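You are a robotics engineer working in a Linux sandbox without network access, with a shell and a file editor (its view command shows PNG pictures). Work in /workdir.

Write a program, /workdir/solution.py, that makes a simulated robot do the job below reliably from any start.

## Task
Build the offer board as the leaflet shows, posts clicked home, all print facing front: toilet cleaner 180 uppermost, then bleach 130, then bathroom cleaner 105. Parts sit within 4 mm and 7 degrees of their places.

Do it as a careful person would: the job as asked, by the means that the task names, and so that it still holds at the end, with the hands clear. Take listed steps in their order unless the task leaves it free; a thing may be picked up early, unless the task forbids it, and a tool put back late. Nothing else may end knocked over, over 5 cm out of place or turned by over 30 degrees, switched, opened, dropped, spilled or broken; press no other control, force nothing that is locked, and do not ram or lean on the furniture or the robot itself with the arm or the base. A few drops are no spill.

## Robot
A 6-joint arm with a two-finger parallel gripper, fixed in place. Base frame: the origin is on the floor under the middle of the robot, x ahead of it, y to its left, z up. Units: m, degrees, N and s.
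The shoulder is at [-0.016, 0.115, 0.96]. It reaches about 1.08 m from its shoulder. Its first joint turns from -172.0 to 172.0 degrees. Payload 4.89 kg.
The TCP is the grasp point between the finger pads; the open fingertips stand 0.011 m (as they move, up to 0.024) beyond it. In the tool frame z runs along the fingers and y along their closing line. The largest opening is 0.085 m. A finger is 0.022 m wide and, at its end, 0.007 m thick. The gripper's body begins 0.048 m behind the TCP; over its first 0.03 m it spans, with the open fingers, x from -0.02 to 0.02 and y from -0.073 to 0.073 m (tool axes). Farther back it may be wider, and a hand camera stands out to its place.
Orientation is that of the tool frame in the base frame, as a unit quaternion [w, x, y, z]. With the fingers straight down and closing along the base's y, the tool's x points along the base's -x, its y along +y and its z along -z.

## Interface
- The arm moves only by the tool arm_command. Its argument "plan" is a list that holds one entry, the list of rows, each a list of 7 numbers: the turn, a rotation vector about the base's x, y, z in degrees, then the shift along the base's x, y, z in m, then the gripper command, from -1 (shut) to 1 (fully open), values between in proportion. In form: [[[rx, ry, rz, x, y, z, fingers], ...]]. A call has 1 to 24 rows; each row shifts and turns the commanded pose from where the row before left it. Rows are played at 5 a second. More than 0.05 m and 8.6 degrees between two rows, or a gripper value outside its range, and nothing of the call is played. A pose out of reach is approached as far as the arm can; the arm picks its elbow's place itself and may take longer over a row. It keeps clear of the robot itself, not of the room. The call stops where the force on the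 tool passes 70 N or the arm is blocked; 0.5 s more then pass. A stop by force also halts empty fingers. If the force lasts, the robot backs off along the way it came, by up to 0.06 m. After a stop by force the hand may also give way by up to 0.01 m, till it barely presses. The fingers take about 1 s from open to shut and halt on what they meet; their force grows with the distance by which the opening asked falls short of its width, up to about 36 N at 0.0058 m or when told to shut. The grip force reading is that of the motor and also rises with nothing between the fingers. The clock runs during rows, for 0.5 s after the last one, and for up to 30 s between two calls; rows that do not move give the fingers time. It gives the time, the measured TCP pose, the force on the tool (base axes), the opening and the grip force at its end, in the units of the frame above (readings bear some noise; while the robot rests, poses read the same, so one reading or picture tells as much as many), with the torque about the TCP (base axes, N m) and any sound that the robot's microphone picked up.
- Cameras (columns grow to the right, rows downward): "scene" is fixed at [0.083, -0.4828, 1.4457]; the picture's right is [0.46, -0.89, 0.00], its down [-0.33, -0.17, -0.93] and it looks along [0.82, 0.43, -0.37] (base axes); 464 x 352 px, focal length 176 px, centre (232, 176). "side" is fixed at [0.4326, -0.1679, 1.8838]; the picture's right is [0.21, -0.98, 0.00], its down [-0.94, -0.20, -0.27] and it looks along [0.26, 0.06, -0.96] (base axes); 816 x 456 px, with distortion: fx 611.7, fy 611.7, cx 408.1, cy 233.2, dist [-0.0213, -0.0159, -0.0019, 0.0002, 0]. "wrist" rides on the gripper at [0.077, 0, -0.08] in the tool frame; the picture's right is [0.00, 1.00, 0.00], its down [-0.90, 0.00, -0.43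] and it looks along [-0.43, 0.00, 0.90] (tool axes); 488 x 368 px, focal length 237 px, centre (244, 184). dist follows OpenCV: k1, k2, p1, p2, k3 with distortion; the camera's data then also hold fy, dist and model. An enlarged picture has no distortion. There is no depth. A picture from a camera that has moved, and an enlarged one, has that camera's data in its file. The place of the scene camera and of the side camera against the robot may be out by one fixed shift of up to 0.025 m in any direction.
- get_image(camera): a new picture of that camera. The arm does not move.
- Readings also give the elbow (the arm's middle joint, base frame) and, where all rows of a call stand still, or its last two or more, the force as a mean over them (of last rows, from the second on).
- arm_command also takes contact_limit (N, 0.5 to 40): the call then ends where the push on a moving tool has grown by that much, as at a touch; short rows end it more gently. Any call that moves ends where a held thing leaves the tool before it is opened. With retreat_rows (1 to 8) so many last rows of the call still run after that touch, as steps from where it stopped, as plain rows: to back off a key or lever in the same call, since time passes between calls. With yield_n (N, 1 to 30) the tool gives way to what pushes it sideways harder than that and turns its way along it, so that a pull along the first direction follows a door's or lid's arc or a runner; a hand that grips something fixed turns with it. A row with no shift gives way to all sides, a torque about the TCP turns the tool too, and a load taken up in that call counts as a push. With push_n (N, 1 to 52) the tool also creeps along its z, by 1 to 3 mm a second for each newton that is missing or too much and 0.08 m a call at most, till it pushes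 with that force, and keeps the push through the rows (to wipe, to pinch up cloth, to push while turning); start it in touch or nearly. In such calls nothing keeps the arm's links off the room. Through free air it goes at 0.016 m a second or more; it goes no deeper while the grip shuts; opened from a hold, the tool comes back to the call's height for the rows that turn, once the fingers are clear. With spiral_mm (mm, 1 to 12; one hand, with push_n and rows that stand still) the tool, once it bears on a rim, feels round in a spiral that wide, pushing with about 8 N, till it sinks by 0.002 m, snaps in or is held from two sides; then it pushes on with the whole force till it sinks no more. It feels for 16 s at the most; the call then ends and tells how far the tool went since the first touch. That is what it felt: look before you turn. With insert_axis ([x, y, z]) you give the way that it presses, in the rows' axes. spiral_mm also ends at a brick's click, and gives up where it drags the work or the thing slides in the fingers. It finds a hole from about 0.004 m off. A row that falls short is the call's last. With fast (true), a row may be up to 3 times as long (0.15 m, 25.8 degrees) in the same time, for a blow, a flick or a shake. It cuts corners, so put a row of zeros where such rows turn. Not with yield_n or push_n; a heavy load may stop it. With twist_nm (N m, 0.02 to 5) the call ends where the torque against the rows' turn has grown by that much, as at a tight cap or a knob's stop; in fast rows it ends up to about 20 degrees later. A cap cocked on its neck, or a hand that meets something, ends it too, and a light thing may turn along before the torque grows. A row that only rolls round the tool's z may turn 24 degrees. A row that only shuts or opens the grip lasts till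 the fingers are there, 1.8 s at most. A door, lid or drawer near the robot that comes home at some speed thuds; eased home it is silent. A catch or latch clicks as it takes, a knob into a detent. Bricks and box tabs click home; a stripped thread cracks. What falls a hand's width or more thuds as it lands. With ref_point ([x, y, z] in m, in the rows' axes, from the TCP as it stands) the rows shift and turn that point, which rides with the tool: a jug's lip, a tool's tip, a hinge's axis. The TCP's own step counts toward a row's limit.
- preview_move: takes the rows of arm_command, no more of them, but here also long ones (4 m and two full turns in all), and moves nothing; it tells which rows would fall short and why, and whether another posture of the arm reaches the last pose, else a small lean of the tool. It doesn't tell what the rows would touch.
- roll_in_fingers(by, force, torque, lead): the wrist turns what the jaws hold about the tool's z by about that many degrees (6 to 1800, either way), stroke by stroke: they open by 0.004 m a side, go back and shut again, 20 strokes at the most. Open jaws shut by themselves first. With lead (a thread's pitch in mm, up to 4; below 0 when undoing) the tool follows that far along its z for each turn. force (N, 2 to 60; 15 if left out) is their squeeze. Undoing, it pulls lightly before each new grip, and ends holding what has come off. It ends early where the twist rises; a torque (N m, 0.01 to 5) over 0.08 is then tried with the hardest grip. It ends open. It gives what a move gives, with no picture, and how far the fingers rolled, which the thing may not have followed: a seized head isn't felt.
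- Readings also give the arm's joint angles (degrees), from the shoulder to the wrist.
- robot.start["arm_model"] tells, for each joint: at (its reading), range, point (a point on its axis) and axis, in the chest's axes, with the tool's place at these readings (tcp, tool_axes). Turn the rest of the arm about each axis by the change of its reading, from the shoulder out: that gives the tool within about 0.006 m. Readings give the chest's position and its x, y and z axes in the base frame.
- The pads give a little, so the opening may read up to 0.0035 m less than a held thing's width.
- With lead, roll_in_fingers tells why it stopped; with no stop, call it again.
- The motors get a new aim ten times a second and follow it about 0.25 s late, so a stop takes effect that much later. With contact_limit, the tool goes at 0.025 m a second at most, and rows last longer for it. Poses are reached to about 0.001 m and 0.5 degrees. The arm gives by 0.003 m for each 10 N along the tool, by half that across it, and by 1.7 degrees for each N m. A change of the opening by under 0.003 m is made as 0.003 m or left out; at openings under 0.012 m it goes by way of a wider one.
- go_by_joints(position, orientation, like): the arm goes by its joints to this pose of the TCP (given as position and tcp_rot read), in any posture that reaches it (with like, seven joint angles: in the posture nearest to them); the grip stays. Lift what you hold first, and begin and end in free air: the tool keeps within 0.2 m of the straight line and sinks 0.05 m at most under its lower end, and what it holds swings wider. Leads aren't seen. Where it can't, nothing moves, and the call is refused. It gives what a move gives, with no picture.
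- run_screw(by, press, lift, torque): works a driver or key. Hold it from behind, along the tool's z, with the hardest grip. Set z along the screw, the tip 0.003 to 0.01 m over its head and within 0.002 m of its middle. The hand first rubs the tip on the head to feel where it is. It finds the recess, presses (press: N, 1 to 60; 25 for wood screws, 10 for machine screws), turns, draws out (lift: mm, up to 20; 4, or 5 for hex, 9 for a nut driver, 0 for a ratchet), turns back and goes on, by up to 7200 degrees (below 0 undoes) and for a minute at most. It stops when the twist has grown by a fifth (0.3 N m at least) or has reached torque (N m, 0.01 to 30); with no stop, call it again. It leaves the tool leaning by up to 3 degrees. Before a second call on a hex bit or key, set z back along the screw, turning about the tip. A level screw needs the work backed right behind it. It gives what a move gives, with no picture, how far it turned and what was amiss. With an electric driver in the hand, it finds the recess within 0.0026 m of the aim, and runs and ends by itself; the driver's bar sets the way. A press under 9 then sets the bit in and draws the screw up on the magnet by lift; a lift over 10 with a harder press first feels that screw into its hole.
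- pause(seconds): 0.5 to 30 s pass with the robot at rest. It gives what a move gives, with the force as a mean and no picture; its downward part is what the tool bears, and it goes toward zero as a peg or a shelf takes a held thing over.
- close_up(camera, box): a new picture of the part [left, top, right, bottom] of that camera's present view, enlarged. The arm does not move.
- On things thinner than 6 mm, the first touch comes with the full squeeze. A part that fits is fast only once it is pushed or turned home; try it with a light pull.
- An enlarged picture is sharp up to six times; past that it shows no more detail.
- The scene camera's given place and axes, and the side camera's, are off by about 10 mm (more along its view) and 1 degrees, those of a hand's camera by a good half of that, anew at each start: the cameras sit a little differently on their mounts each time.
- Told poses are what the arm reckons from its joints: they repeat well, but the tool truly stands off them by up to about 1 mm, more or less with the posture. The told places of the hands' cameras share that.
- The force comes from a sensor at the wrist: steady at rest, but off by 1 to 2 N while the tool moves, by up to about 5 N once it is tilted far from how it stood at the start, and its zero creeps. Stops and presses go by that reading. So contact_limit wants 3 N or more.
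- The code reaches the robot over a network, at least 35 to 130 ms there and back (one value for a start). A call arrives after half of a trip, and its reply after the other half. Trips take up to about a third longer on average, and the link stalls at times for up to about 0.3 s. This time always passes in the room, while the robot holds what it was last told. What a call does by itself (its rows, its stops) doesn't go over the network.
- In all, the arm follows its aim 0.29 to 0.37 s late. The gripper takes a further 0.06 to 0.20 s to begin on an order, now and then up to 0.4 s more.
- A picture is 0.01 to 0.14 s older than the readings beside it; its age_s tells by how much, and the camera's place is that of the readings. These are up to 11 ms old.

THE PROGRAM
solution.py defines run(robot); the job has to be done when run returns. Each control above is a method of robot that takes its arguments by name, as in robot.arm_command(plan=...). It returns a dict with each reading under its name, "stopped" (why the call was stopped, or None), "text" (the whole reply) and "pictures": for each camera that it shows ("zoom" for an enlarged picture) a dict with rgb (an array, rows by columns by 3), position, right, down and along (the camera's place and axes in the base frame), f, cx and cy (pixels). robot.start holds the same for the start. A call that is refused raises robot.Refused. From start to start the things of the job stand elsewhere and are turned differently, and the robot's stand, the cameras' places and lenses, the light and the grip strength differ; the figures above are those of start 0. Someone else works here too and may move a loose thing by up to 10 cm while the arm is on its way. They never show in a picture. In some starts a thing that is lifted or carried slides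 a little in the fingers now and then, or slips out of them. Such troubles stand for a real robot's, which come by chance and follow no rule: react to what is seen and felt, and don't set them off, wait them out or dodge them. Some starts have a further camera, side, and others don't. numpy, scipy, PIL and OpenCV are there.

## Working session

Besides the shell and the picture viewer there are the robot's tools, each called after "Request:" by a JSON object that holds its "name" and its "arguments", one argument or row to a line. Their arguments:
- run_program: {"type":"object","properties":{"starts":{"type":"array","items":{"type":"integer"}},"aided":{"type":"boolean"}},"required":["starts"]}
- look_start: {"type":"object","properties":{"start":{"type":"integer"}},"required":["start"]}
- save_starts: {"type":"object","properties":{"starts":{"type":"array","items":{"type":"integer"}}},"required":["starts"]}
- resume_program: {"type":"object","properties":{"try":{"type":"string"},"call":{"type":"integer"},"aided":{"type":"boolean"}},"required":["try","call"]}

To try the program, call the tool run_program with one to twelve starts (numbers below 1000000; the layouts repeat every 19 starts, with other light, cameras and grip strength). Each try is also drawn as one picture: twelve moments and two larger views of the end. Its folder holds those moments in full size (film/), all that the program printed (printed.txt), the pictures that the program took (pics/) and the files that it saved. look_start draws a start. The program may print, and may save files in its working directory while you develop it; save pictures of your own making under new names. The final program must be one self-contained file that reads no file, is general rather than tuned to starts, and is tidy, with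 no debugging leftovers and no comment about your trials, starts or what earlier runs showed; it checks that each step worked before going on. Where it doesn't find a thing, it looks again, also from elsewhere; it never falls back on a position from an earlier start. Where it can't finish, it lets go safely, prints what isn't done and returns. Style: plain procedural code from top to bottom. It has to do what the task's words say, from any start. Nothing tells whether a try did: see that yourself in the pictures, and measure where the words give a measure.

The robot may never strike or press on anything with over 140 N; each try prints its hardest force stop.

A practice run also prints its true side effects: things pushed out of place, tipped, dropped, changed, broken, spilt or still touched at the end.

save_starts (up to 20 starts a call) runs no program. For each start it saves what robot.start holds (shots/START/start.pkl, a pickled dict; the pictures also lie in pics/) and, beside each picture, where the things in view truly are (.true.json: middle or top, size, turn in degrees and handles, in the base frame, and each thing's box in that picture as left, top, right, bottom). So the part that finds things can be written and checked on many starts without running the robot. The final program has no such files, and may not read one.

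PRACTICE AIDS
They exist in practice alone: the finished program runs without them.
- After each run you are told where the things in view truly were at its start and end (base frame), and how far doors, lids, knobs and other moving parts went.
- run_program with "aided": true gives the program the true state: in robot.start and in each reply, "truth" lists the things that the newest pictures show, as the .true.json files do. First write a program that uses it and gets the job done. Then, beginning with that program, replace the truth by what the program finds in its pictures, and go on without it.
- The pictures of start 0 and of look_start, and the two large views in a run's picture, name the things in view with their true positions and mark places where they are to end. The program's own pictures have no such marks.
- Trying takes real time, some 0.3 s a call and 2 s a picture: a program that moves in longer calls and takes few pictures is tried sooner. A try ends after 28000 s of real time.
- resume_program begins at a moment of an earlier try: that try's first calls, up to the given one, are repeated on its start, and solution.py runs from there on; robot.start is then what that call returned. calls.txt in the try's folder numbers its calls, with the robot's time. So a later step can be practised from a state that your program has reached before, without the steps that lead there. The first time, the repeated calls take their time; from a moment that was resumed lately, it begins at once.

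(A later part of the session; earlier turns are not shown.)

```bash
cd /workdir && cat src/55_survey.py src/60_grip.py
```

```text
# ---------------------------------------------------------------- surveying the table

# Views of the tray: the x and y of the point looked at, the heading, the slope and the distance.
SWEEP = [(-0.06, 0.29, 0, 10, 0.46), (-0.08, 0.29, 0, 36, 0.42), (-0.08, 0, 0, 36, 0.42), (-0.06, 0, 0, 10, 0.46),
         (-0.06, -0.29, 0, 10, 0.46), (-0.08, -0.27, 0, 36, 0.42)]
CROSS_SWEEP = [(-0.04, -0.4, -70, 25, 0.42), (0, -0.15, -80, 20, 0.45), (0.04, 0.1, -80, 20, 0.45),
               (0.04, -0.1, 80, 20, 0.45), (0, 0.15, 80, 20, 0.45), (-0.04, 0.4, 70, 25, 0.42),
               (-0.1, 0.42, 0, 20, 0.4), (-0.12, 0, 0, 20, 0.4), (-0.1, -0.42, 0, 20, 0.4)]
AROUND_BASE = [(0, 85, 15, 0.37), (0.111, 85, 12, 0.22), (-0.111, 0, 20, 0.22), (-0.111, -85, 12, 0.22),
               (0.111, -85, 12, 0.22), (0, -85, 15, 0.37)]
TRAY_SHAPE = shape(joined(TRAY, SHAPES["base"].boxes), box_edges(TRAY[:2]), SHAPES["base"].edges)


def fit_tray(view):
    """The best fit of the tray to the largest patch of wood in a view, or None."""
    red, blue, _ = colour_logs(view)
    warm = (red - blue > np.median(red - blue) + 0.3).astype(np.uint8)
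    warm = cv2.morphologyEx(cv2.morphologyEx(warm, cv2.MORPH_CLOSE, np.ones((5, 5))), cv2.MORPH_OPEN, np.ones((9, 9)))
    count, labels, stats, _ = cv2.connectedComponentsWithStats(warm)
    if count < 2:
        return None
    wood = labels == 1 + stats[1:, cv2.CC_STAT_AREA].argmax()
    job.cast = np.array([np.median(red[wood]), np.median(blue[wood])]) - WOOD
    seeds = []
    for level in np.arange(0.62, 0.92, 0.03):
        patch = on_level(view, np.argwhere(wood)[:, ::-1], level)[:, :2]
        (x, y), _, heading = cv2.minAreaRect(patch.astype(np.float32))
        seeds.append(shift(x, y, level) @ turn(z=(heading + 45) % 90 - 45) @ shift(0.04, 0, -TRAY_TOP))
    first = best_fit(TRAY_SHAPE, seeds, [view], (20, 25, 20, 0.5, 0.5, 3))
    return best_fit(TRAY_SHAPE, [first.pose @ shift(y=y) for y in np.arange(-7, 8) * 0.03], [view], (10, 20, 10, 0.5, 0.5, 1))


def levelled(pose):
    return shift(*pose[:3, 3]) @ turn(z=np.degrees(np.arctan2(-pose[0, 1], pose[1, 1])))


def find_tray():
    """Looks for the tray from high above: ahead first, then to the sides and farther out."""
    for pan, out in ((0, 0.42), (30, 0.42), (-30, 0.42), (0, 0.55)):
        travel(turn(z=pan) @ shift(out, 0, 1.25) @ turn(y=-15) @ DOWNWARD)
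        fit = fit_tray(snap())
        if fit and fit.support > 0.42:
            trace("tray", fit.pose, fit.support)
            job.tray = levelled(fit.pose)
            return
    raise Setback("the tray is not in sight")


def go_to_view(target, yaw, slope, span):
    """Takes the camera to a view of the target, a steeper or farther one if need be. False if there is none."""
    job.asked_opening = FULL_OPENING
    hand, things = carried_boxes(), obstacles()
    for far, tilt, offset in product((span, span + 0.1), (slope, 0.6 * slope), (min(slope, 20), 8, -6)):
        tool = viewpoint(target, yaw, tilt, far, offset)
        if clearance([tool], hand, things) > 0.025 and route(job.aim, tool, hand, things):
            travel(tool)
            return True
    return False


def sweep(stations, of_base=None):
    """Wide views of the tray and its surroundings. Enlarged ones of the base are added to of_base."""
    wide = []
    for x, y, yaw, slope, span in stations:
        if go_to_view(apply(job.tray, (x, y, 0)), yaw, slope, span):
            wide.append(snap(corners(placed(job.tray, box(-0.27, 0.16, y - 0.2, y + 0.2, -0.03, 0.02)))))
            if y < 0 and slope > 30:
                wide.append(snap(corners(placed(job.tray, TRAY[1:2])), 0.04))
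            if of_base is not None:
                of_base.append(snap(points_of(job.base, job.tray), 0.02))
    return wide


def measure_base(views):
    """Looks at the base from all round, which also tells how the camera sits on the hand."""
    job.base.pose = best_fit(job.base.shape, [job.tray], views, (6, 6, 6, 0.5, 0.5, 1)).pose
    for y, yaw, slope, span in AROUND_BASE:
        target = apply(job.base.pose, (0, y, 0))
        if go_to_view(target, yaw, slope, span):
            views.append(snap(target, 0.06) if y else snap(points_of(job.base, job.base.pose), 0.015))
    job.base.pose, support = calibrate(job.base.pose, views)
    trace("base", job.base.pose, inverse(job.told_mount) @ job.mount, support, len(views))
    if support < 0.45:
        raise Setback("the base does not show clearly")
    job.base.home = True


def survey():
    """Finds the tray, the base and the parts. Till then, the room that they may take up is avoided."""
    job.tray, job.unexplored = shift(0.8, 0, 0.77), box(-0.5, 0.5, -0.7, 0.7, -0.1, 0.2)
    find_tray()
    job.unexplored = joined(box(-0.26, 0.15, -0.55, 0.55, 0, 0.06), box(0.03, 0.09, -0.35, -0.2, 0, 0.21))
    of_base = []
    wide = sweep(SWEEP, of_base)
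    job.tray = levelled(best_fit(TRAY_SHAPE, [job.tray], wide, (10, 10, 10, 0.5, 0.5, 1)).pose)
    measure_base(of_base)
    job.tray = levelled(fit_shape(TRAY_SHAPE, shift(z=job.base.pose[2, 3] - job.tray[2, 3]) @ job.tray, wide,
                                  (5, 5, 0.3, 0.1, 0.1, 0.5)).pose)
    look_over(wide, job.tray[:3, 3], 1.0)
    for part in job.parts:
        if part.parent and part.pose is None:
            locate(part)
    job.unexplored = joined()


# ---------------------------------------------------------------- keeping track of the parts

def expected_poses(part):
    known = [] if part.pose is None else [part.pose]
    fitted = [goal_of(part)] if part.parent and part.parent.home and part is job.wanted else []
    return known + free_holders(part) + fitted


def in_plain_sight(part, view):
    points = apply(part.pose, inner_points(part.shape))
    screens = joined(solids(part), placed(view.tool, hand_boxes(view.opening)[:-2]))
    return np.mean(in_picture(view, project(view, points)[0], 10) & ~hidden(eye_of(view), points, screens)) > 0.6


def look_over(views, near, reach):
    """Checks on the loose parts that the views show and looks for the missing ones."""
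    kinds = ["post", "star", "tile", "panel", "header", "cap"]
    for part in sorted((p for p in job.parts if not p.home), key=lambda p: (p is not job.wanted, kinds.index(p.kind))):
        if part.pose is not None and sum(in_plain_sight(part, view) for view in views) < 2:
            continue
        pose = find(part, views, near, reach, expected_poses(part), 0.38)
        if pose is not None:
            in_holder = any(distance(pose, seat) < 0.003 and angle(pose, seat) < 8 for seat in free_holders(part))
            part.pose, part.sure = pose, in_holder and (not part.digit or print_field(part, pose, views) is not None)
        elif part.pose is not None:
            lose(part, part.pose)
        trace("seen", part)


def examine(spot, radius, heading=0.0):
    """Views of a spot from three sides that the board does not block, the first along the heading."""
    views, board = [], part_boxes(job.base, *[part for part in job.parts if not part.home])
    span = max(0.22, 1.9 * radius)
    for yaw, slope in ((0, 33), (70, 30), (-70, 30), (35, 33), (-35, 33), (110, 25), (-110, 25), (0, 5)):
        yaw = (heading + yaw + 180) % 360 - 180
        eye = (viewpoint(spot, yaw, slope, span) @ job.mount)[:3, 3]
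        if len(views) < 3 and not hidden(eye, spot[None], board)[0] and go_to_view(spot, yaw, slope, span):
            views.append(snap(corners(placed(shift(*spot), box(-radius, radius, -radius, radius, 0, 0))), 0.01))
    return views


def inspect(part):
    """Measures a part from close by; it counts as lost if it does not show there."""
    middle, front = middle_of(part, part.pose), part.pose[:3, 0]
    heading = np.degrees(np.arctan2(front[1], front[0])) if part.kind in PRINT_FIELDS and abs(front[2]) < 0.7 else 0.0
    views = examine(middle, part.shape.size / 2 + 0.01, heading)
    pose = find(part, views, middle, 0.02 + part.shape.size / 4, [part.pose], 1.0) if views else None
    keep("inspect", part, views)
    if pose is None:
        lose(part, part.pose)
    else:
        part.pose, part.sure = pose, True
    trace("inspected", part)


def locate(part):
    """Finds where a part is: where it was last seen, else round that spot, else all over the table."""
    if part.pose is not None:
        inspect(part)
    for stations in (None, SWEEP, CROSS_SWEEP):
        if part.sure or stations is None and part.last_seen is None:
            continue
        if stations is None:
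            near, reach = np.r_[part.last_seen[:2], level_at(part.last_seen) + 0.01], 0.2
            views = examine(near, 0.17)
        else:
            near, reach, views = job.tray[:3, 3], 1.0, sweep(stations)
        keep("search", part, views)
        look_over(views, near, reach)
        for _ in range(3):
            if part.pose is not None and not part.sure:
                inspect(part)
                if not part.sure:
                    job.refuted.append(part.last_seen)
                    part.pose = find(part, views, near, reach, [], 1.0)
    job.refuted = []
    if not part.sure:
        raise Setback("it is nowhere to be seen")


# ---------------------------------------------------------------- choosing a grip and a place

X, Y, Z = np.eye(3)
STANDOFF, HOVER, LIFT = 0.06, 0.03, 0.035

# Where the pads can pinch each kind of part: the point, the closing line, the width and a cost.
GRIP_SITES = {
    "post": [((0, 0, z), axis, width, cost + extra) for z, cost in ((0.19, 0), (0.15, 0.1), (0.11, 0.2), (0.07, 1))
             for axis, width, extra in ((Y, 0.024, 0), (X, 0.016, 0.2))],
    "panel": [((0, side * y, 0.032), X, 0.004, cost) for y, cost in ((0.018, 0), (0.03, 0.3)) for side in (1, -1)]
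    + [((-0.016, y, 0.005), Z, 0.01, 2) for y in (0.0, 0.03, 0.05, -0.03)],
    "tile": [((0, 0, z), X, 0.004, cost) for z, cost in ((0.03, 0), (0.034, 0.3), (0.015, 2))]
    + [((0, 0, z), Y, 0.026, cost) for z, cost in ((0.03, 2), (0.022, 2.1), (0.01, 2.5))] + [((0, 0, 0.02), Z, 0.04, 3)],
    "header": [((0, y, 0.027), X, 0.004, 0) for y in (0.034, -0.034)]
    + [((0, 0, z), Y, 0.032, 1) for z in (0.0495, 0.055)] + [((0, y, 0.02), Z, 0.04, 3) for y in (0.034, -0.034)],
    "cap": [((0, 0, z) + along * np.cross(Z, axis), axis, width, cost + extra + 60 * abs(along))
            for axis, width, cost in ((Y, 0.032, 0), (X, 0.024, 0.1)) for z, extra in ((0.011, 0), (0.017, 0.8))
            for along in (0, 0.008, -0.008)] + [((0, 0, 0.008), Z, 0.016, 2)],
    "star": [((0, 0, 0.054), X, 0.004, 0)] + [((0, 0, 0.044), apply(turn(x=a), Y), 0.058, 1) for a in (15, -15)]
    + [((0, 0, 0.044), apply(turn(x=a), Y), 0.058, 2) for a in (45, -45)],
}
LEANS = sorted({*range(-30, 31, 5), *range(-180, 180, 15)})
# The ways in which a part may be laid down between two grips.
LAYS = {"post": [turn(y=90)], "panel": [turn()], "header": [turn(y=83)], "tile": [turn(y=90)],
        "cap": [turn(), turn(y=90), turn(x=90)], "star": [turn(y=90)]}


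@cache
def all_grips(kind):
    """The ways to hold a kind of part, cheapest first. Each has the tool's pose in the part's axes."""
    grips = []
    for (point, axis, width, cost), side, lean in product(GRIP_SITES[kind], (1, -1), LEANS):
        straight = X if axis[2] > 0.99 else np.cross(axis, X) if abs(axis[0]) < 0.5 else -Z
        frame = shift(*point)
        frame[:3, :3] = np.c_[np.cross(side * axis, straight), side * axis, straight]
        tool = frame @ turn(y=lean) @ shift(z=0.007 - fingertip(width))
        if gap(placed(tool, hand_boxes(width + 0.005)), SHAPES[kind].boxes) > 0.0015:
            foot = apply(inverse(tool @ job.mount), np.zeros(3))
            unseen = not -0.7 < foot[1] / max(foot[2], 0.01) < 0.3
            grips.append(SimpleNamespace(tool=tool, point=np.array(point), width=width,
                                         cost=cost + min(abs(lean), 90) / 60 + 0.5 * unseen))
    return sorted(grips, key=lambda grip: grip.cost)


def off_the_floor(part, grip):
    """The grip raised till its shut pads clear the floor; None if they would then miss the part."""
    pads = corners(placed(part.pose @ grip.tool, hand_boxes(grip.width)[:2])).reshape(-1, 3)
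    rise = max((level_at(pads) + 0.0006 - pads[:, 2]).max(), 0)
    point = apply(part.pose, grip.point)
    if pads[:, 2].reshape(2, -1).min(1).max() + rise > point[2] - 0.0008 and rise > 0:
        return None
    overhang = np.linalg.norm((middle_of(part, part.pose) - point)[:2])
    return SimpleNamespace(tool=inverse(part.pose) @ shift(z=rise) @ part.pose @ grip.tool, width=grip.width,
                           cost=grip.cost + 50 * rise + 10 * overhang)


def crowding(tools, opening, things):
    """A cost for how near the robot comes to things at these tool poses; infinite if it can't go."""
    hand = hand_boxes(opening)
    fingers = joined(*[placed(tool, hand[:6]) for tool in tools])
    closest = gap(fingers, things)
    if closest < 0.0003:
        return np.inf
    body = clearance(tools, hand[6:], things)
    if body < 0.003:
        return np.inf
    beside = gap(placed(shift(z=0.005), fingers), things)
    return 100 * max(0.012 - body, 0) + 200 * max(0.004 - beside, 0) + 300 * max(0.002 - closest, 0)


def picking_cost(part, grip, things):
    """The cost of taking the part with the grip, and the best opening for it."""
    tool = part.pose @ grip.tool
    if tool[2, 2] > 0.05 or joints_for(shift(z=LIFT + 0.015) @ tool) is None:
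        return np.inf, 0.0
    way = [tool @ shift(z=-back) for back in (0.0, 0.02, 0.04, STANDOFF)]
    options = []
    for play_room, cost in ((0.012, 0), (0.008, 0.1), (0.005, 0.4), (0.003, 1)):
        opening = min(grip.width + 2 * play_room, FULL_OPENING)
        if gap(placed(grip.tool, hand_boxes(opening)), part.shape.boxes) > 0.002:
            options.append((cost + crowding(way, opening, things), opening))
            if options[-1][0] < 0.2:
                break
    return min(options, default=(np.inf, 0.0))


def new_place(parent, seat, entry, cost, final=False, drop=0.0):
    """A seat in the parent's axes, or in the base frame; the part is let go by drop above it."""
    return SimpleNamespace(parent=parent, seat=seat, entry=entry, cost=cost, final=final, drop=drop)


def pose_of(place):
    return shift(z=place.drop) @ (place.parent.pose if place.parent else np.eye(4)) @ place.seat


def seats_of(part):
    """Posts and caps have no front, so they go in either way round."""
    return [part.seat, part.seat @ turn(z=180)] if part.kind in ("post", "cap") else [part.seat]


def final_places(part):
    """The part's seat. A panel held by its ledge may also be let go in the grooves above it."""
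    drops = [drop for drop in np.arange(0, 0.1, 0.015) if not drop or part.kind == "panel" and drop < part.entry - 0.055]
    return [new_place(part.parent, seat, part.entry - drop, 3 + 40 * drop if drop else 0, True, drop)
            for seat in seats_of(part) for drop in drops]


def open_places(part):
    """Free places on the tray in front of the base, the roomiest for each way of lying there."""
    things, places = joined(placed(job.tray, TRAY[1:]), part_boxes(part)), []
    spots = np.array([(x, y, 0) for x in (-0.16, -0.13, -0.1) for y in np.arange(-0.12, 0.38, 0.025)])
    for lay, yaw in product(LAYS[part.kind], range(0, 360, 45)):
        rotation = (job.tray @ turn(z=yaw) @ lay)[:3, :3]
        options = []
        for pose in laid_down(part.shape, with_middles(part.shape, rotation, apply(job.tray, spots))):
            room = gap(placed(pose, part.shape.boxes), things, 0.06)
            reach = apply(inverse(job.tray), points_of(part, pose))
            if room > 0.01 and reach[:, 0].min() > -0.195 and reach[:, 1].max() < 0.4 and reach[:, 2].min() < TRAY_TOP + 0.002:
                cost = 2 + 3 * (lay[2, 2] < 0.5) + 30 * (0.06 - room) + abs(reach[:, 1].mean())
                options.append(new_place(None, pose, 0.0, cost))
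        places += sorted(options, key=lambda place: place.cost)[:2]
    return places


def halfway_places(part):
    """Places where the part can be left for a new grip: holders, its seat turned round, the tray."""
    held = [new_place(None, seat @ turn(z=yaw), HOLDER_DEPTHS[part.kind], yaw / 360 + distance(seat, job.tool))
            for seat in free_holders(part) for yaw in (0, 180)]
    if part.kind in ("header", "star") and part is job.wanted:
        held.append(new_place(part.parent, part.seat @ turn(z=180), part.entry, 1.5))
    return [place for place in held if part.pose is None or job.held
            or distance(pose_of(place), part.pose) > 0.01] + open_places(part)


def release_opening(grip):
    return grip.width + 0.005


def placing_cost(place, grip, things):
    """The cost of lowering a part to the place with this grip, and of leaving it there."""
    tool, rise = pose_of(place) @ grip.tool, place.entry + HOVER
    if tool[2, 2] > 0.05:
        return np.inf
    way = [shift(z=z) @ tool for z in np.linspace(0, rise, 2 + int(rise / 0.04))] + [drawn_back(tool, STANDOFF)]
    camera_at_the_back = 0.3 * max(tool[0, 0], 0)
    return place.cost + camera_at_the_back + crowding(way, release_opening(grip), things)


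def best_move(part, places, things, whim=0.0):
    """The cheapest way to take the part to one of the places, or None. Whim varies the choice."""
    best, places = None, sorted(places, key=lambda place: place.cost)
    for grip in all_grips(part.kind) if places else []:
        if best and grip.cost + places[0].cost >= best.cost:
            break
        grip = off_the_floor(part, grip) if (part.pose @ grip.tool)[2, 2] < 0.05 else None
        if grip is None:
            continue
        picking, opening = picking_cost(part, grip, things)
        picking += grip.cost + whim * job.random.random()
        for place in places:
            bound = best.cost if best else np.inf
            cost = picking + placing_cost(place, grip, things) if picking + place.cost < bound else np.inf
            if cost < bound:
                best = SimpleNamespace(grip=grip, opening=opening, place=place, cost=cost)
    return best
```

```bash
cd /workdir && cat src/70_handle.py src/80_main.py dev.py off.py /tmp/h1.py /tmp/h2.py
```

```text
# ---------------------------------------------------------------- taking and fitting one part

# Sideways offsets (mm) that are tried in turn when a part does not go in.
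SEARCH = [(0, 0), (1.3, 0), (-1.3, 0), (0, 1.5), (0, -1.5), (1.3, 1.5), (-1.3, -1.5), (1.3, -1.5), (-1.3, 1.5)]


def confirm_before_grip(part):
    """Corrects the part's pose by a look from just over it; it must not have been moved."""
    view = snap(points_of(part, part.pose), 0.025)
    inks = [unexplained(part, view)]
    fit = rated_fit(part, part.pose, [view], inks, (2, 2, 0.5, 0.3, 0.3, 1.5))
    other = rated_fit(part, part.pose, [view], inks, (12, 12, 0.5, 0.3, 0.3, 4))
    trace("before grip", fit.support, fit.contrast, fit.score, inverse(part.pose) @ fit.pose, "other", other.score, inverse(part.pose) @ other.pose)
    keep("before", part, [view])
    moved = distance(other.pose, fit.pose) > 0.003 and other.score > 1.25 * fit.score + 1
    if not fit.good or moved or distance(fit.pose, part.pose) > 0.005:
        raise Setback("it is no longer where it was")
    part.pose = resting(part, fit.pose)


def pick(part, move):
    """Takes the part and lifts it."""
    grip, job.move, job.asked_opening = move.grip, move, move.opening
    travel(part.pose @ grip.tool @ shift(z=-STANDOFF))
    confirm_before_grip(part)
    tool = part.pose @ grip.tool
    feel_to(tool @ inverse(job.tool) @ job.aim, 6)
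    set_fingers(0.0)
    trace("gripped", job.opening, job.force, inverse(tool) @ job.tool)
    if not max(grip.width - 0.004, 0.002) < job.opening < grip.width + 0.003:
        set_fingers(move.opening)
        raise Setback("the fingers did not close on it as expected")
    job.in_hand = shift(*(inverse(job.tool) @ tool)[:3, 3] * (1, 0, 1)) @ inverse(grip.tool)
    job.held, part.clicked = part, False
    get_clear(LIFT)


def measure_in_hand(view):
    """Finds how the held part sits in the fingers; it may have slid down and turned."""
    part, pose, things = job.held, view.tool @ job.in_hand, solids()
    pivot = view.tool @ shift(z=fingertip(job.opening) - 0.007)
    firm = fit_shape(part.shape, pose, [view], (1, 0.8, 1.5, 0.5, 1, 0.5), things, pivot)
    seeds = [shift(z=-sunk) @ pivot @ turn(y=swung) @ inverse(pivot) @ pose
             for sunk, swung in product(np.arange(0, 0.025, 0.003), (0, 4, -4))]
    slid = max((fit_shape(part.shape, seed, [view], (1.3, 0.8, 1.5, 0.5, 1.8, 0.5), things, pivot) for seed in seeds),
               key=lambda fit: fit.evidence)
    best = slid if slid.evidence > firm.evidence + 0.08 * firm.weight else firm
    trace("in hand", firm.support, firm.evidence, inverse(pose) @ firm.pose, "SLID" if best is slid else "", slid.support, slid.evidence, inverse(pose) @ slid.pose)
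    keep("hand", part, [view])
    if best.support < 0.3:
        raise Setback("it does not show in the fingers as expected")
    job.in_hand = inverse(view.tool) @ best.pose


def measure_parent(parent, view):
    """Corrects the pose of what the held part goes into."""
    blockers = joined(solids(parent), placed(view.tool @ job.in_hand, job.held.shape.boxes))
    fit = fit_shape(parent.shape, parent.pose, [view], (1, 1, 0.3, 0.15, 0.15, 0.3), blockers)
    trace("parent", fit.support, fit.evidence, inverse(parent.pose) @ fit.pose)
    if fit.support > 0.4:
        move_part(parent, fit.pose)


def settle(pose):
    """Brings the held part to the pose, from a little above, again till its foot is right."""
    target = pose @ inverse(job.in_hand)
    if angle(job.tool, target) > 0.45:
        aim = target @ inverse(job.tool) @ job.aim
    else:
        aim = shift(*(pose - job.tool @ job.in_hand)[:3, 3]) @ job.aim
    for _ in range(4):
        above = shift(z=0.005) @ aim
        if not play(line(job.aim, above, 0.005) + line(above, aim, 0.003), rest=2, contact_limit=5):
            return
        miss = (pose - job.tool @ job.in_hand)[:3, 3]
        trace("settle", miss * 1000, turn_between(job.tool, target))
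        if np.linalg.norm(miss[:2]) < 0.0005:
            return
        aim = shift(*0.8 * miss) @ aim


def height_over(goal):
    return (job.tool @ job.in_hand)[2, 3] - goal[2, 3]


def press(force, free, till_click=False):
    """Pushes down in short steps, giving way sideways, till the force is reached or the hand has sunk."""
    start = job.tool[2, 3]
    for _ in range(18):
        load = job.force - free
        if load[2] > force or start - job.tool[2, 3] > 0.004 or (till_click and job.clicked):
            return
        aside = np.clip(0.00012 * load[:2] * (np.abs(load[:2]) > 2), -0.001, 0.001)
        play([shift(*aside, -0.002) @ job.aim], rest=2)
        trace("press", (job.tool[2, 3] - start) * 1000, job.force - free)


def ease_off():
    """Takes the push off without lifting the hand."""
    play(line(job.aim, shift(z=max(job.tool[2, 3] - job.aim[2, 3], 0)) @ job.aim, 0.004), rest=2)


def lower(goal, near_enough, bears=True):
    """Lowers the held part till it bears, or else to the goal. True if it got to the goal's height."""
    free, beyond = job.force, 0.004 if bears else 0.0
    for _ in range(6):
        if height_over(goal) > 0.002 - beyond:
            play(line(job.aim, shift(z=-height_over(goal) - beyond) @ job.aim, 0.004), contact_limit=4)
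        stopped_at = height_over(goal)
        trace("down", inverse(goal) @ job.tool @ job.in_hand, job.force - free)
        if bears or stopped_at > near_enough:
            press(3 if stopped_at < near_enough else 8, free)
        if height_over(goal) < near_enough or height_over(goal) > stopped_at - 0.001:
            break
    ease_off()
    return height_over(goal) < near_enough


def let_go():
    part, job.held = job.held, None
    part.pose, part.sure = job.tool @ job.in_hand, False
    set_fingers(release_opening(job.move.grip))
    feel_to(drawn_back(job.aim, STANDOFF), 8)


def held_view(place):
    mouth = apply(pose_of(place), place.entry * UP)
    return snap(np.r_[points_of(job.held, job.tool @ job.in_hand), [mouth]], 0.02)


def put(part, place):
    """Carries the held part over the place, lines it up, lowers it in and lets go."""
    travel(shift(z=place.entry + HOVER) @ pose_of(place) @ inverse(job.in_hand))
    view = held_view(place)
    measure_in_hand(view)
    if place.parent:
        measure_parent(place.parent, view)
    goal, near_enough = pose_of(place), np.clip(place.entry / 2, 0.0035, 0.005)
    for aside in SEARCH if place.entry else SEARCH[:1]:
        settle(shift(*apply(turn(z=np.degrees(np.arctan2(goal[1, 0], goal[0, 0]))), (*np.array(aside) / 1000, place.entry + 0.004))) @ goal)
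        if lower(goal, near_enough, not place.drop):
            break
        measure_in_hand(held_view(place))
        if height_over(goal) < near_enough or not place.entry and height_over(goal) < 0.01:
            break
    else:
        raise Setback("it does not go in")
    trace("seated", inverse(goal) @ job.tool @ job.in_hand)
    let_go()


def push_home(part):
    """Pushes a part down its guides with the shut fingers, a post till it clicks."""
    job.asked_opening, job.clicked = 0.0, False
    tool = job.base.pose @ DOWNWARD
    tool[:3, 3] = apply(part.pose, corners(part.shape.boxes)[..., 2].max() * UP) + fingertip(0) * UP
    job.in_hand = inverse(tool) @ part.pose
    travel(shift(z=0.025) @ tool)
    play([], rest=2)
    free = job.force
    lower(goal_of(part), 0.003)
    if part.kind == "post":
        press(58, free, till_click=True)
        part.clicked = job.clicked or height_over(goal_of(part)) < 0.0005
    part.pose, part.sure = shift(z=(job.tool @ job.in_hand - part.pose)[2, 3]) @ part.pose, False
    trace("pushed", job.clicked, height_over(goal_of(part)) * 1000)
    play(line(job.aim, shift(z=0.04) @ job.tool, 0.008), rest=1)


def confirm_after_release(part):
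    """Measures the part by a look from where the hand has drawn back to."""
    view = snap(points_of(part, part.pose), 0.015)
    lean = 3 if part.kind in ("tile", "star") else 0.5
    fit = rated_fit(part, part.pose, [view], [unexplained(part, view)], (0.7, 1.2, 1, 0.5, lean, 0.7), part.pose)
    trace("left", fit.support, fit.contrast, inverse(goal_of(part)) @ fit.pose)
    keep("left", part, [view])
    if fit.good:
        part.pose, part.sure = fit.pose, True


def misfit(part):
    """How far the part is from its seat: sideways and upward (m), and turned (degrees)."""
    goal = min((part.parent.pose @ seat for seat in seats_of(part)), key=lambda goal: angle(goal, part.pose))
    off = part.pose[:3, 3] - goal[:3, 3]
    return np.linalg.norm(off[:2]), off[2], angle(goal, part.pose)


def is_seated(part):
    aside, high, turned = misfit(part)
    return aside < 0.003 and abs(high) < 0.0028 and turned < 8 and (part.clicked or part.kind != "post")


def is_in_guides(part):
    aside, high, turned = misfit(part)
    return aside < 0.006 and high < part.entry - 0.003 and turned < 10


# ---------------------------------------------------------------- the job

ATTEMPTS = 12


def set_down(part):
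    """Frees the hand of a part: at a halfway place if one serves, else on what is right below."""
    try:
        get_clear(0.01)
        grip = SimpleNamespace(tool=inverse(job.in_hand), width=job.move.grip.width)
        cost, place = min(((placing_cost(place, grip, obstacles()), place) for place in halfway_places(part)),
                          key=lambda option: option[0], default=(np.inf, None))
        if cost < np.inf:
            put(part, place)
    except Setback as setback:
        print(f"{part.name}: {setback}")
    if job.held:
        play(line(job.aim, shift(z=job.tray[2, 3] + TRAY_TOP - job.aim[2, 3]) @ job.aim, 0.005), contact_limit=4)
        let_go()


def recover(part):
    """Brings the hand, empty, into free air after a setback."""
    job.aim, part.sure = job.tool, False
    try:
        if job.held:
            set_down(job.held)
        get_clear(0.0)
    except Setback as setback:
        print(f"{part.name}: {setback}")


def carry(part, move):
    trace("move", part, move.cost, move.grip.tool, "to", "final" if move.place.final else inverse(job.tray) @ pose_of(move.place), move.place.drop)
    pick(part, move)
    put(part, move.place)


def swap_with_twin(part):
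    """Lets an equal loose part stand in for this one, if there is any."""
    twins = [other for other in known_parts(part) if not other.home and other.parent
             and (other.kind, other.colour, other.digit) == (part.kind, part.colour, part.digit)]
    for twin in twins[:1]:
        part.pose, part.sure, twin.pose, twin.sure = twin.pose, twin.sure, part.pose, part.sure
    return bool(twins)


def advance(part, whim):
    """One step that brings a located part nearer to its seat."""
    if is_in_guides(part):
        push_home(part)
        confirm_after_release(part)
        return
    things = obstacles(part)
    move = best_move(part, final_places(part), things, whim) or best_move(part, halfway_places(part), things, whim)
    if move is None:
        if not swap_with_twin(part):
            raise Setback("there is no way to take hold of it")
        return
    carry(part, move)
    if move.place.drop:
        push_home(part)
    if move.place.final:
        confirm_after_release(part)


def fit_part(part):
    """Brings one part to its seat, starting again after each setback. False if that fails."""
    job.wanted, setbacks = part, 0
    for _ in range(ATTEMPTS):
        trace("=====", part)
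        try:
            if not part.sure:
                locate(part)
            if is_seated(part):
                goal = goal_of(part)
                part.pose, part.home = goal @ shift(y=(inverse(goal) @ part.pose)[1, 3] * (part.kind == "panel")), True
                return True
            advance(part, 0.5 * setbacks)
        except Setback as setback:
            print(f"{part.name}: {setback}")
            setbacks += 1
            if part.pose is None and str(setback) == "it is nowhere to be seen":
                return False
            recover(part)
    return False


def clear_the_back():
    """Brings caps to the front that the finished board would put out of the hand's reach."""
    board = joined(*[placed(goal_of(p), p.shape.boxes) for p in job.parts if p.parent and p.kind != "cap"])
    for cap in [part for part in job.parts if part.kind == "cap"]:
        try:
            locate(cap)
            places = open_places(cap)
            later = best_move(cap, places, joined(obstacles(cap), board))
            now = best_move(cap, places, obstacles(cap))
            if now and (not later or later.cost > now.cost + 2):
                carry(cap, now)
        except Setback as setback:
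            print(f"{cap.name}: {setback}")
            recover(cap)


def prepare(robot):
    job.robot, job.held, job.wanted, job.clicked, job.refuted = robot, None, None, False, []
    note(robot.start)
    job.aim, job.asked_opening = job.tool, FULL_OPENING
    picture = robot.start["pictures"]["wrist"]
    job.mount = job.told_mount = inverse(job.tool) @ camera_pose(picture)
    job.lens = as_view(picture)
    list_parts()


def build():
    for part in job.parts:
        if part.parent and not part.home:
            checkpoint()
            if not fit_part(part):
                break
    go_to_view(apply(job.base.pose, (0, 0, 0.12)), 0, 55, 0.38)


def run(robot):
    prepare(robot)
    try:
        survey()
        clear_the_back()
        build()
    except (Setback, robot.Refused) as setback:
        print(f"Stopped: {setback}")
    missing = [part.name for part in job.parts if part.parent and not part.home]
    print("Not done: " + ", ".join(missing) if missing else "The offer board is built.")


# ---- development hooks
import pickle as _pk, time as _tm, copy as _cp, traceback as _tb
np.set_printoptions(suppress=True, linewidth=200, precision=2)
RESUME=None
_T={}; _t0=_tm.time(); _log=open('log.txt','a'); _truth={}
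def fmt(T): return f"{(T[:3,3]*1000).round(1)}{turn_between(np.eye(4),T).round(1)}"
def _true(p):
    key={'panel':p.colour,'tile':{'0':'zero','1':'one','2':'two','3':'three','4':'four','5':'five','7':'seven','8':'eight'}.get(p.digit),'post':'sign post'}.get(p.kind,p.kind)
    c=middle_of(p,p.pose); ts=[t for t in _truth.get('now',[]) if key in t['name']]
    if not ts: return ''
    t=min(ts,key=lambda t:np.linalg.norm(c-t['centre']))
    return f" err{((c-t['centre'])*1000).round(0)} tilt {np.degrees(np.arccos(np.clip(p.pose[2,2],-1,1))):.0f}/{t.get('tilt')}"
def trace(*a):
    out=[]
    for x in a:
        if isinstance(x,np.ndarray): out.append(fmt(x) if x.shape==(4,4) else str(x.round(1)))
        elif isinstance(x,float): out.append(f"{x:.3g}")
        elif isinstance(x,SimpleNamespace): out.append(x.name+(' LOST' if x.pose is None else ' '+fmt(inverse(job.tray)@x.pose)+(' sure' if x.sure else '')+_true(x)))
        else: out.append(str(x).replace("'",""))
    _log.write(f"[{job.calls}] "+' '.join(out)+'\n'); _log.flush()
_print=print
def print(*a): trace('!!!!!',*a); _print(f'[{job.calls}]',*a)
def _state(): return {k:v for k,v in vars(job).items() if k not in ('robot','lens')}
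def keep(tag,part,views):
    vs=[_cp.copy(v) for v in views]
    for v in vs: del v.image
    _pk.dump(dict(views=vs,job=_state(),part=part,truth=_truth.get('now')),open(f'k{job.calls:04d}_{tag}.pkl','wb'))
class _Count:
    def __init__(s,r): s.r=r; s.start=r.start; s.Refused=r.Refused
    def __getattr__(s,n):
        def f(**k):
            job.calls+=1
            t=_tm.time(); r=getattr(s.r,n)(**k)
            _T[n]=round(_T.get(n,0)+_tm.time()-t,1); _T['all']=round(_tm.time()-_t0)
            if r.get('truth'):
                tr=r['truth']; _truth['now']=tr['things'] if isinstance(tr,dict) and 'things' in tr else tr
            h=r['text'].partition('heard:')[2].split('\n')[0]
            if h: trace('heard',h)
            if r.get('stopped') and 'contact_limit' not in k: trace('STOPPED',r['stopped'])
            return r
        return f
def checkpoint(): _pk.dump(dict(_state(),lens=job.lens),open(f'ck{job.calls:04d}.pkl','wb'))
_run=run
def run(robot):
    job.calls=0
    try:
        if RESUME and robot.start['t']>0:
            vars(job).update(_pk.load(open('/workdir/runs/'+RESUME,'rb'))); job.robot=_Count(robot)
            if 'tcp_rot' in robot.start: note(robot.start)
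            for p in job.parts: p.shape=SHAPES[p.kind]
            build()
        else: _run(_Count(robot))
        job.robot.get_image(camera='wrist')
        for p in job.parts:
            if p.pose is not None and p.parent: trace('end',p)
    except Exception: print(_tb.format_exc()[-900:])
    trace(_T); _print(_T)
import glob,pickle,time,sys,json
exec(''.join(open(f).read() for f in sorted(glob.glob('/workdir/src/[0-8]*.py'))))
np.set_printoptions(suppress=True,linewidth=170,precision=4)
def fmt(T): return f"{(T[:3,3]*1000).round(1)}{turn_between(np.eye(4),T).round(1)}"
VERBOSE=[False]
def trace(*a):
    if VERBOSE[0]: print(*[fmt(x) if isinstance(x,np.ndarray) and x.shape==(4,4) else f'{x:.3g}' if isinstance(x,float) else (x.name+(' LOST' if x.pose is None else fmt(inverse(job.tray)@x.pose))) if isinstance(x,SimpleNamespace) else x for x in a])
def keep(*a): pass
def overlay(view,items,k=1,blockers=joined()):
    im=cv2.resize(view.rgb[:,:,::-1],None,fx=k,fy=k,interpolation=cv2.INTER_CUBIC)
    for model,T in items:
        pts,_,_=edge_points(model,T,view,blockers)
        for u in project(view,apply(T,pts))[0]: cv2.circle(im,tuple(map(int,((u+.5)*k-.5)*16)),14,(255,0,255),-1,cv2.LINE_AA,4)
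    return im
def sheet(ims,cols,f='/workdir/view/a.png'):
    while len(ims)%cols: ims=ims+[ims[0]*0]
    cv2.imwrite(f,np.vstack([np.hstack(ims[i:i+cols]) for i in range(0,len(ims),cols)]))
def truth(s):
    out={}
    for f in glob.glob(f'/workdir/shots/{s%19}/pics/*.true.json'):
        for t in json.load(open(f))['things']: out[(t['name'],tuple(t['centre']))]=t
    return list(out.values())
def load(s):
    d=pickle.load(open(glob.glob(f'/workdir/runs/02[12]_start{s}/data.pkl')[0],'rb'))
    for v in d['wide']+d['views']: v.image=np.sqrt(v.rgb.astype(np.float32)*255)
    vars(job).update(d['job']); job.held=job.wanted=None; job.refuted=[]; job.unexplored=joined(); list_parts(); job.base.pose=d['B']; job.base.home=True
    return d
def kept(pattern):
    d=pickle.load(open(sorted(glob.glob('/workdir/runs/'+pattern))[0],'rb')); vars(job).update(d['job'])
    for v in d['views']: v.image=np.sqrt(v.rgb.astype(np.float32)*255)
    for p in job.parts: p.shape=SHAPES[p.kind]
    return d['part'],d['views'],d['truth']
STARTS=[41,42,45,47,49,50,51,53,54,39,44,56]
exec(open('/workdir/off.py').read())
# dry planning
for s in map(int,sys.argv[1:]):
    d=load(s); t=time.time(); look_over(d['wide'],job.tray[:3,3],1); print(s,'look',round(time.time()-t),[p.name for p in job.parts if p.pose is None])
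    job.tool=job.aim=shift(0.5,0,1.1)@DOWNWARD; job.opening=job.asked_opening=0.085
    for p in job.parts:
        if not p.parent: continue
        job.wanted=p
        if p.pose is not None:
            t=time.time(); m=best_move(p,final_places(p),obstacles(p)); t1=time.time()-t
            if m is None: print(p.name,'NO MOVE',round(t1,1))
            else:
                job.opening=job.asked_opening=m.opening; A=p.pose@m.grip.tool@shift(z=-STANDOFF)
                r1=route(job.aim,A,carried_boxes(),obstacles())
                job.held=p; job.in_hand=inverse(m.grip.tool); job.tool=A=shift(z=0.05)@p.pose@m.grip.tool; job.opening=m.grip.width; job.asked_opening=0
                G=shift(z=m.place.entry+HOVER)@pose_of(m.place)@m.grip.tool
                r=route(A,G,carried_boxes(),obstacles()); job.held=None; job.aim=drawn_back(pose_of(m.place)@m.grip.tool,0.06)
                print(f"{p.name[:22]:22} c{m.cost:.1f} z",(p.pose@m.grip.tool)[:3,2].round(1),'drop',m.place.drop,'route',r1 and len(r1),r and (len(r),round(max((q@job.in_hand)[2,3] for q in r)-0.771,2)),round(t1,1),round(time.time()-t,1))
        p.pose=goal_of(p); p.home=True
exec(open('/workdir/off.py').read())
d=load(49); look_over(d['wide'],job.tray[:3,3],1)
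job.tool=job.aim=shift(0.5,0,1.1)@DOWNWARD; job.opening=job.asked_opening=0.085
for p in job.parts:
    if p.colour=='teal': break
    if p.parent: p.pose=goal_of(p); p.home=True
print(fmt(inverse(job.tray)@p.pose))
p.pose=shift(0.426,0.23,0.755)@turn(z=180)@turn(y=90)@shift(*-p.shape.middle); p.pose=resting(p,p.pose); print(fmt(inverse(job.tray)@p.pose))
things=obstacles(p)
for g in all_grips('panel'):
    if g.width==0.01 and g.cost<2.9 and g.point[1]==0.03:
        g2=off_the_floor(p,g)
        T=goal_of(p)@g.tool
        print(round(g.cost,2),g.tool[:3,2].round(1),g.tool[:3,0].round(1),g2 and picking_cost(p,g2,things),[round(placing_cost(pl,g,things),1) for pl in final_places(p)], None if joints_for(T) is None else np.degrees(joints_for(T)).round())
pickle.dump(vars(job),open('/tmp/j49.pkl','wb'))
```

```bash
cd /workdir && cat > build.sh <<'E'
#!/bin/bash
cd /workdir && cat src/*.py dev.py > solution.py && python -m py_compile solution.py && echo built
E
chmod +x build.sh && ./build.sh && ls runs | tail -5
```

```text
built
022_start50
022_start51
022_start53
022_start54
022_start56
```

Request:
{"name": "run_program", "arguments": {
  "starts": [20,21],
  "aided": true
}}

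```text
start 20: the program ran to its end; ended at 467 s after 185 calls; force stops 0; side effects: none; picture: runs/023_start20/film.png
truly, at the start (base frame, m): orange offer panel middle [0.637, 0.272, 0.774], turned 87.0 degrees; figure one tile middle [0.595, -0.295, 0.771], turned -90.0 degrees; figure zero tile middle [0.643, -0.353, 0.771], turned -90.0 degrees; figure five tile middle [0.547, -0.411, 0.771], turned -90.0 degrees; blue offer panel middle [0.725, 0.209, 0.774], turned -85.0 degrees; figure one tile middle [0.547, -0.237, 0.771], turned -90.0 degrees; figure three tile middle [0.595, -0.411, 0.771], turned -90.0 degrees; figure zero tile middle [0.643, -0.295, 0.771], turned -90.0 degrees; teal offer panel middle [0.55, 0.298, 0.774], turned 75.0 degrees; figure one tile middle [0.643, -0.411, 0.771], turned -90.0 degrees; figure eight tile middle [0.547, -0.353, 0.771], turned -90.0 degrees; figure zero tile middle [0.595, -0.237, 0.771], turned -90.0 degrees; yellow header panel middle [0.792, 0.233, 0.777], turned -90.0 degrees; post cap middle [0.519, 0.007, 0.757], turned 175.0 degrees; post cap middle [0.82, -0.205, 0.757], turned 104.0 degrees; red star middle [0.562, -0.052, 0.788], turned -90.0 degrees
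truly, at the end (base frame, m): orange offer panel middle [0.699, -0.051, 0.796], turned -90.0 degrees; figure one tile middle [0.595, -0.295, 0.771], turned -90.0 degrees; figure zero tile middle [0.643, -0.353, 0.771], turned -90.0 degrees; figure five tile middle [0.547, -0.411, 0.771], turned -90.0 degrees; blue offer panel middle [0.725, 0.209, 0.774], turned -85.0 degrees; figure one tile middle [0.547, -0.237, 0.771], turned -90.0 degrees; figure three tile middle [0.595, -0.411, 0.771], turned -90.0 degrees; figure zero tile middle [0.643, -0.295, 0.771], turned -90.0 degrees; teal offer panel middle [0.55, 0.298, 0.774], turned 75.0 degrees; figure one tile middle [0.643, -0.411, 0.771], turned -90.0 degrees; figure eight tile middle [0.547, -0.353, 0.771], turned -90.0 degrees; figure zero tile middle [0.595, -0.237, 0.771], turned -90.0 degrees; yellow header panel middle [0.792, 0.233, 0.777], turned -90.0 degrees; post cap middle [0.519, 0.007, 0.757], turned 175.0 degrees; post cap middle [0.82, -0.205, 0.757], turned 104.0 degrees; red star middle [0.562, -0.052, 0.788], turned -90.0 degrees
[183] bathroom cleaner panel: it is nowhere to be seen
[184] Not done: bathroom cleaner panel, figure 1 for the bathroom cleaner, figure 0 for the bathroom cleaner, figure 5 for the bathroom cleaner, bleach panel, figure 1 for the bleach, figure 3 for the bleach, figure 0 for the bleach, toilet cleaner panel, figure 1 for the toilet cleaner, figure 8 for the toilet cleaner, figure 0 for the toilet cleaner, header, cap of the left post, cap of the right post, star
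{'arm_command': 406.6, 'all': 526, 'close_up': 34.9, 'get_image': 0.7}

start 21: the program ran to its end; ended at 509 s after 192 calls; force stops 0; side effects: none; picture: runs/023_start21/film.png
truly, at the start (base frame, m): orange offer panel middle [0.622, 0.183, 0.774], turned -90.0 degrees; figure one tile middle [0.595, -0.345, 0.771], turned -90.0 degrees; figure zero tile middle [0.643, -0.403, 0.771], turned -90.0 degrees; figure five tile middle [0.547, -0.461, 0.771], turned -90.0 degrees; blue offer panel middle [0.688, 0.212, 0.774], turned 94.0 degrees; figure one tile middle [0.547, -0.287, 0.771], turned -90.0 degrees; figure three tile middle [0.595, -0.461, 0.771], turned -90.0 degrees; figure zero tile middle [0.643, -0.345, 0.771], turned -90.0 degrees; teal offer panel middle [0.544, 0.183, 0.774], turned -90.0 degrees; figure one tile middle [0.643, -0.461, 0.771], turned -90.0 degrees; figure eight tile middle [0.547, -0.403, 0.771], turned -90.0 degrees; figure zero tile middle [0.595, -0.287, 0.771], turned -90.0 degrees; yellow header panel middle [0.792, 0.183, 0.777], turned -90.0 degrees; post cap middle [0.794, 0.029, 0.757], turned 55.0 degrees; post cap middle [0.8, -0.218, 0.757], turned -138.0 degrees; red star middle [0.562, -0.102, 0.788], turned -90.0 degrees
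truly, at the end (base frame, m): orange offer panel middle [0.699, -0.103, 0.796], turned -90.0 degrees; figure one tile middle [0.595, -0.345, 0.771], turned -90.0 degrees; figure zero tile middle [0.643, -0.403, 0.771], turned -90.0 degrees; figure five tile middle [0.547, -0.461, 0.771], turned -90.0 degrees; blue offer panel middle [0.688, 0.212, 0.774], turned 93.0 degrees; figure one tile middle [0.547, -0.287, 0.771], turned -90.0 degrees; figure three tile middle [0.595, -0.461, 0.771], turned -90.0 degrees; figure zero tile middle [0.643, -0.345, 0.771], turned -90.0 degrees; teal offer panel middle [0.544, 0.183, 0.774], turned -90.0 degrees; figure one tile middle [0.643, -0.461, 0.771], turned -90.0 degrees; figure eight tile middle [0.547, -0.403, 0.771], turned -90.0 degrees; figure zero tile middle [0.595, -0.287, 0.771], turned -90.0 degrees; yellow header panel middle [0.792, 0.183, 0.777], turned -90.0 degrees; post cap middle [0.552, 0.002, 0.757], turned 0.0 degrees; post cap middle [0.8, -0.218, 0.757], turned -138.0 degrees; red star middle [0.562, -0.102, 0.788], turned -90.0 degrees
[190] bathroom cleaner panel: it is nowhere to be seen
[191] Not done: bathroom cleaner panel, figure 1 for the bathroom cleaner, figure 0 for the bathroom cleaner, figure 5 for the bathroom cleaner, bleach panel, figure 1 for the bleach, figure 3 for the bleach, figure 0 for the bleach, toilet cleaner panel, figure 1 for the toilet cleaner, figure 8 for the toilet cleaner, figure 0 for the toilet cleaner, header, cap of the left post, cap of the right post, star
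{'arm_command': 434.8, 'all': 563, 'close_up': 39.5, 'get_image': 0.5}
```

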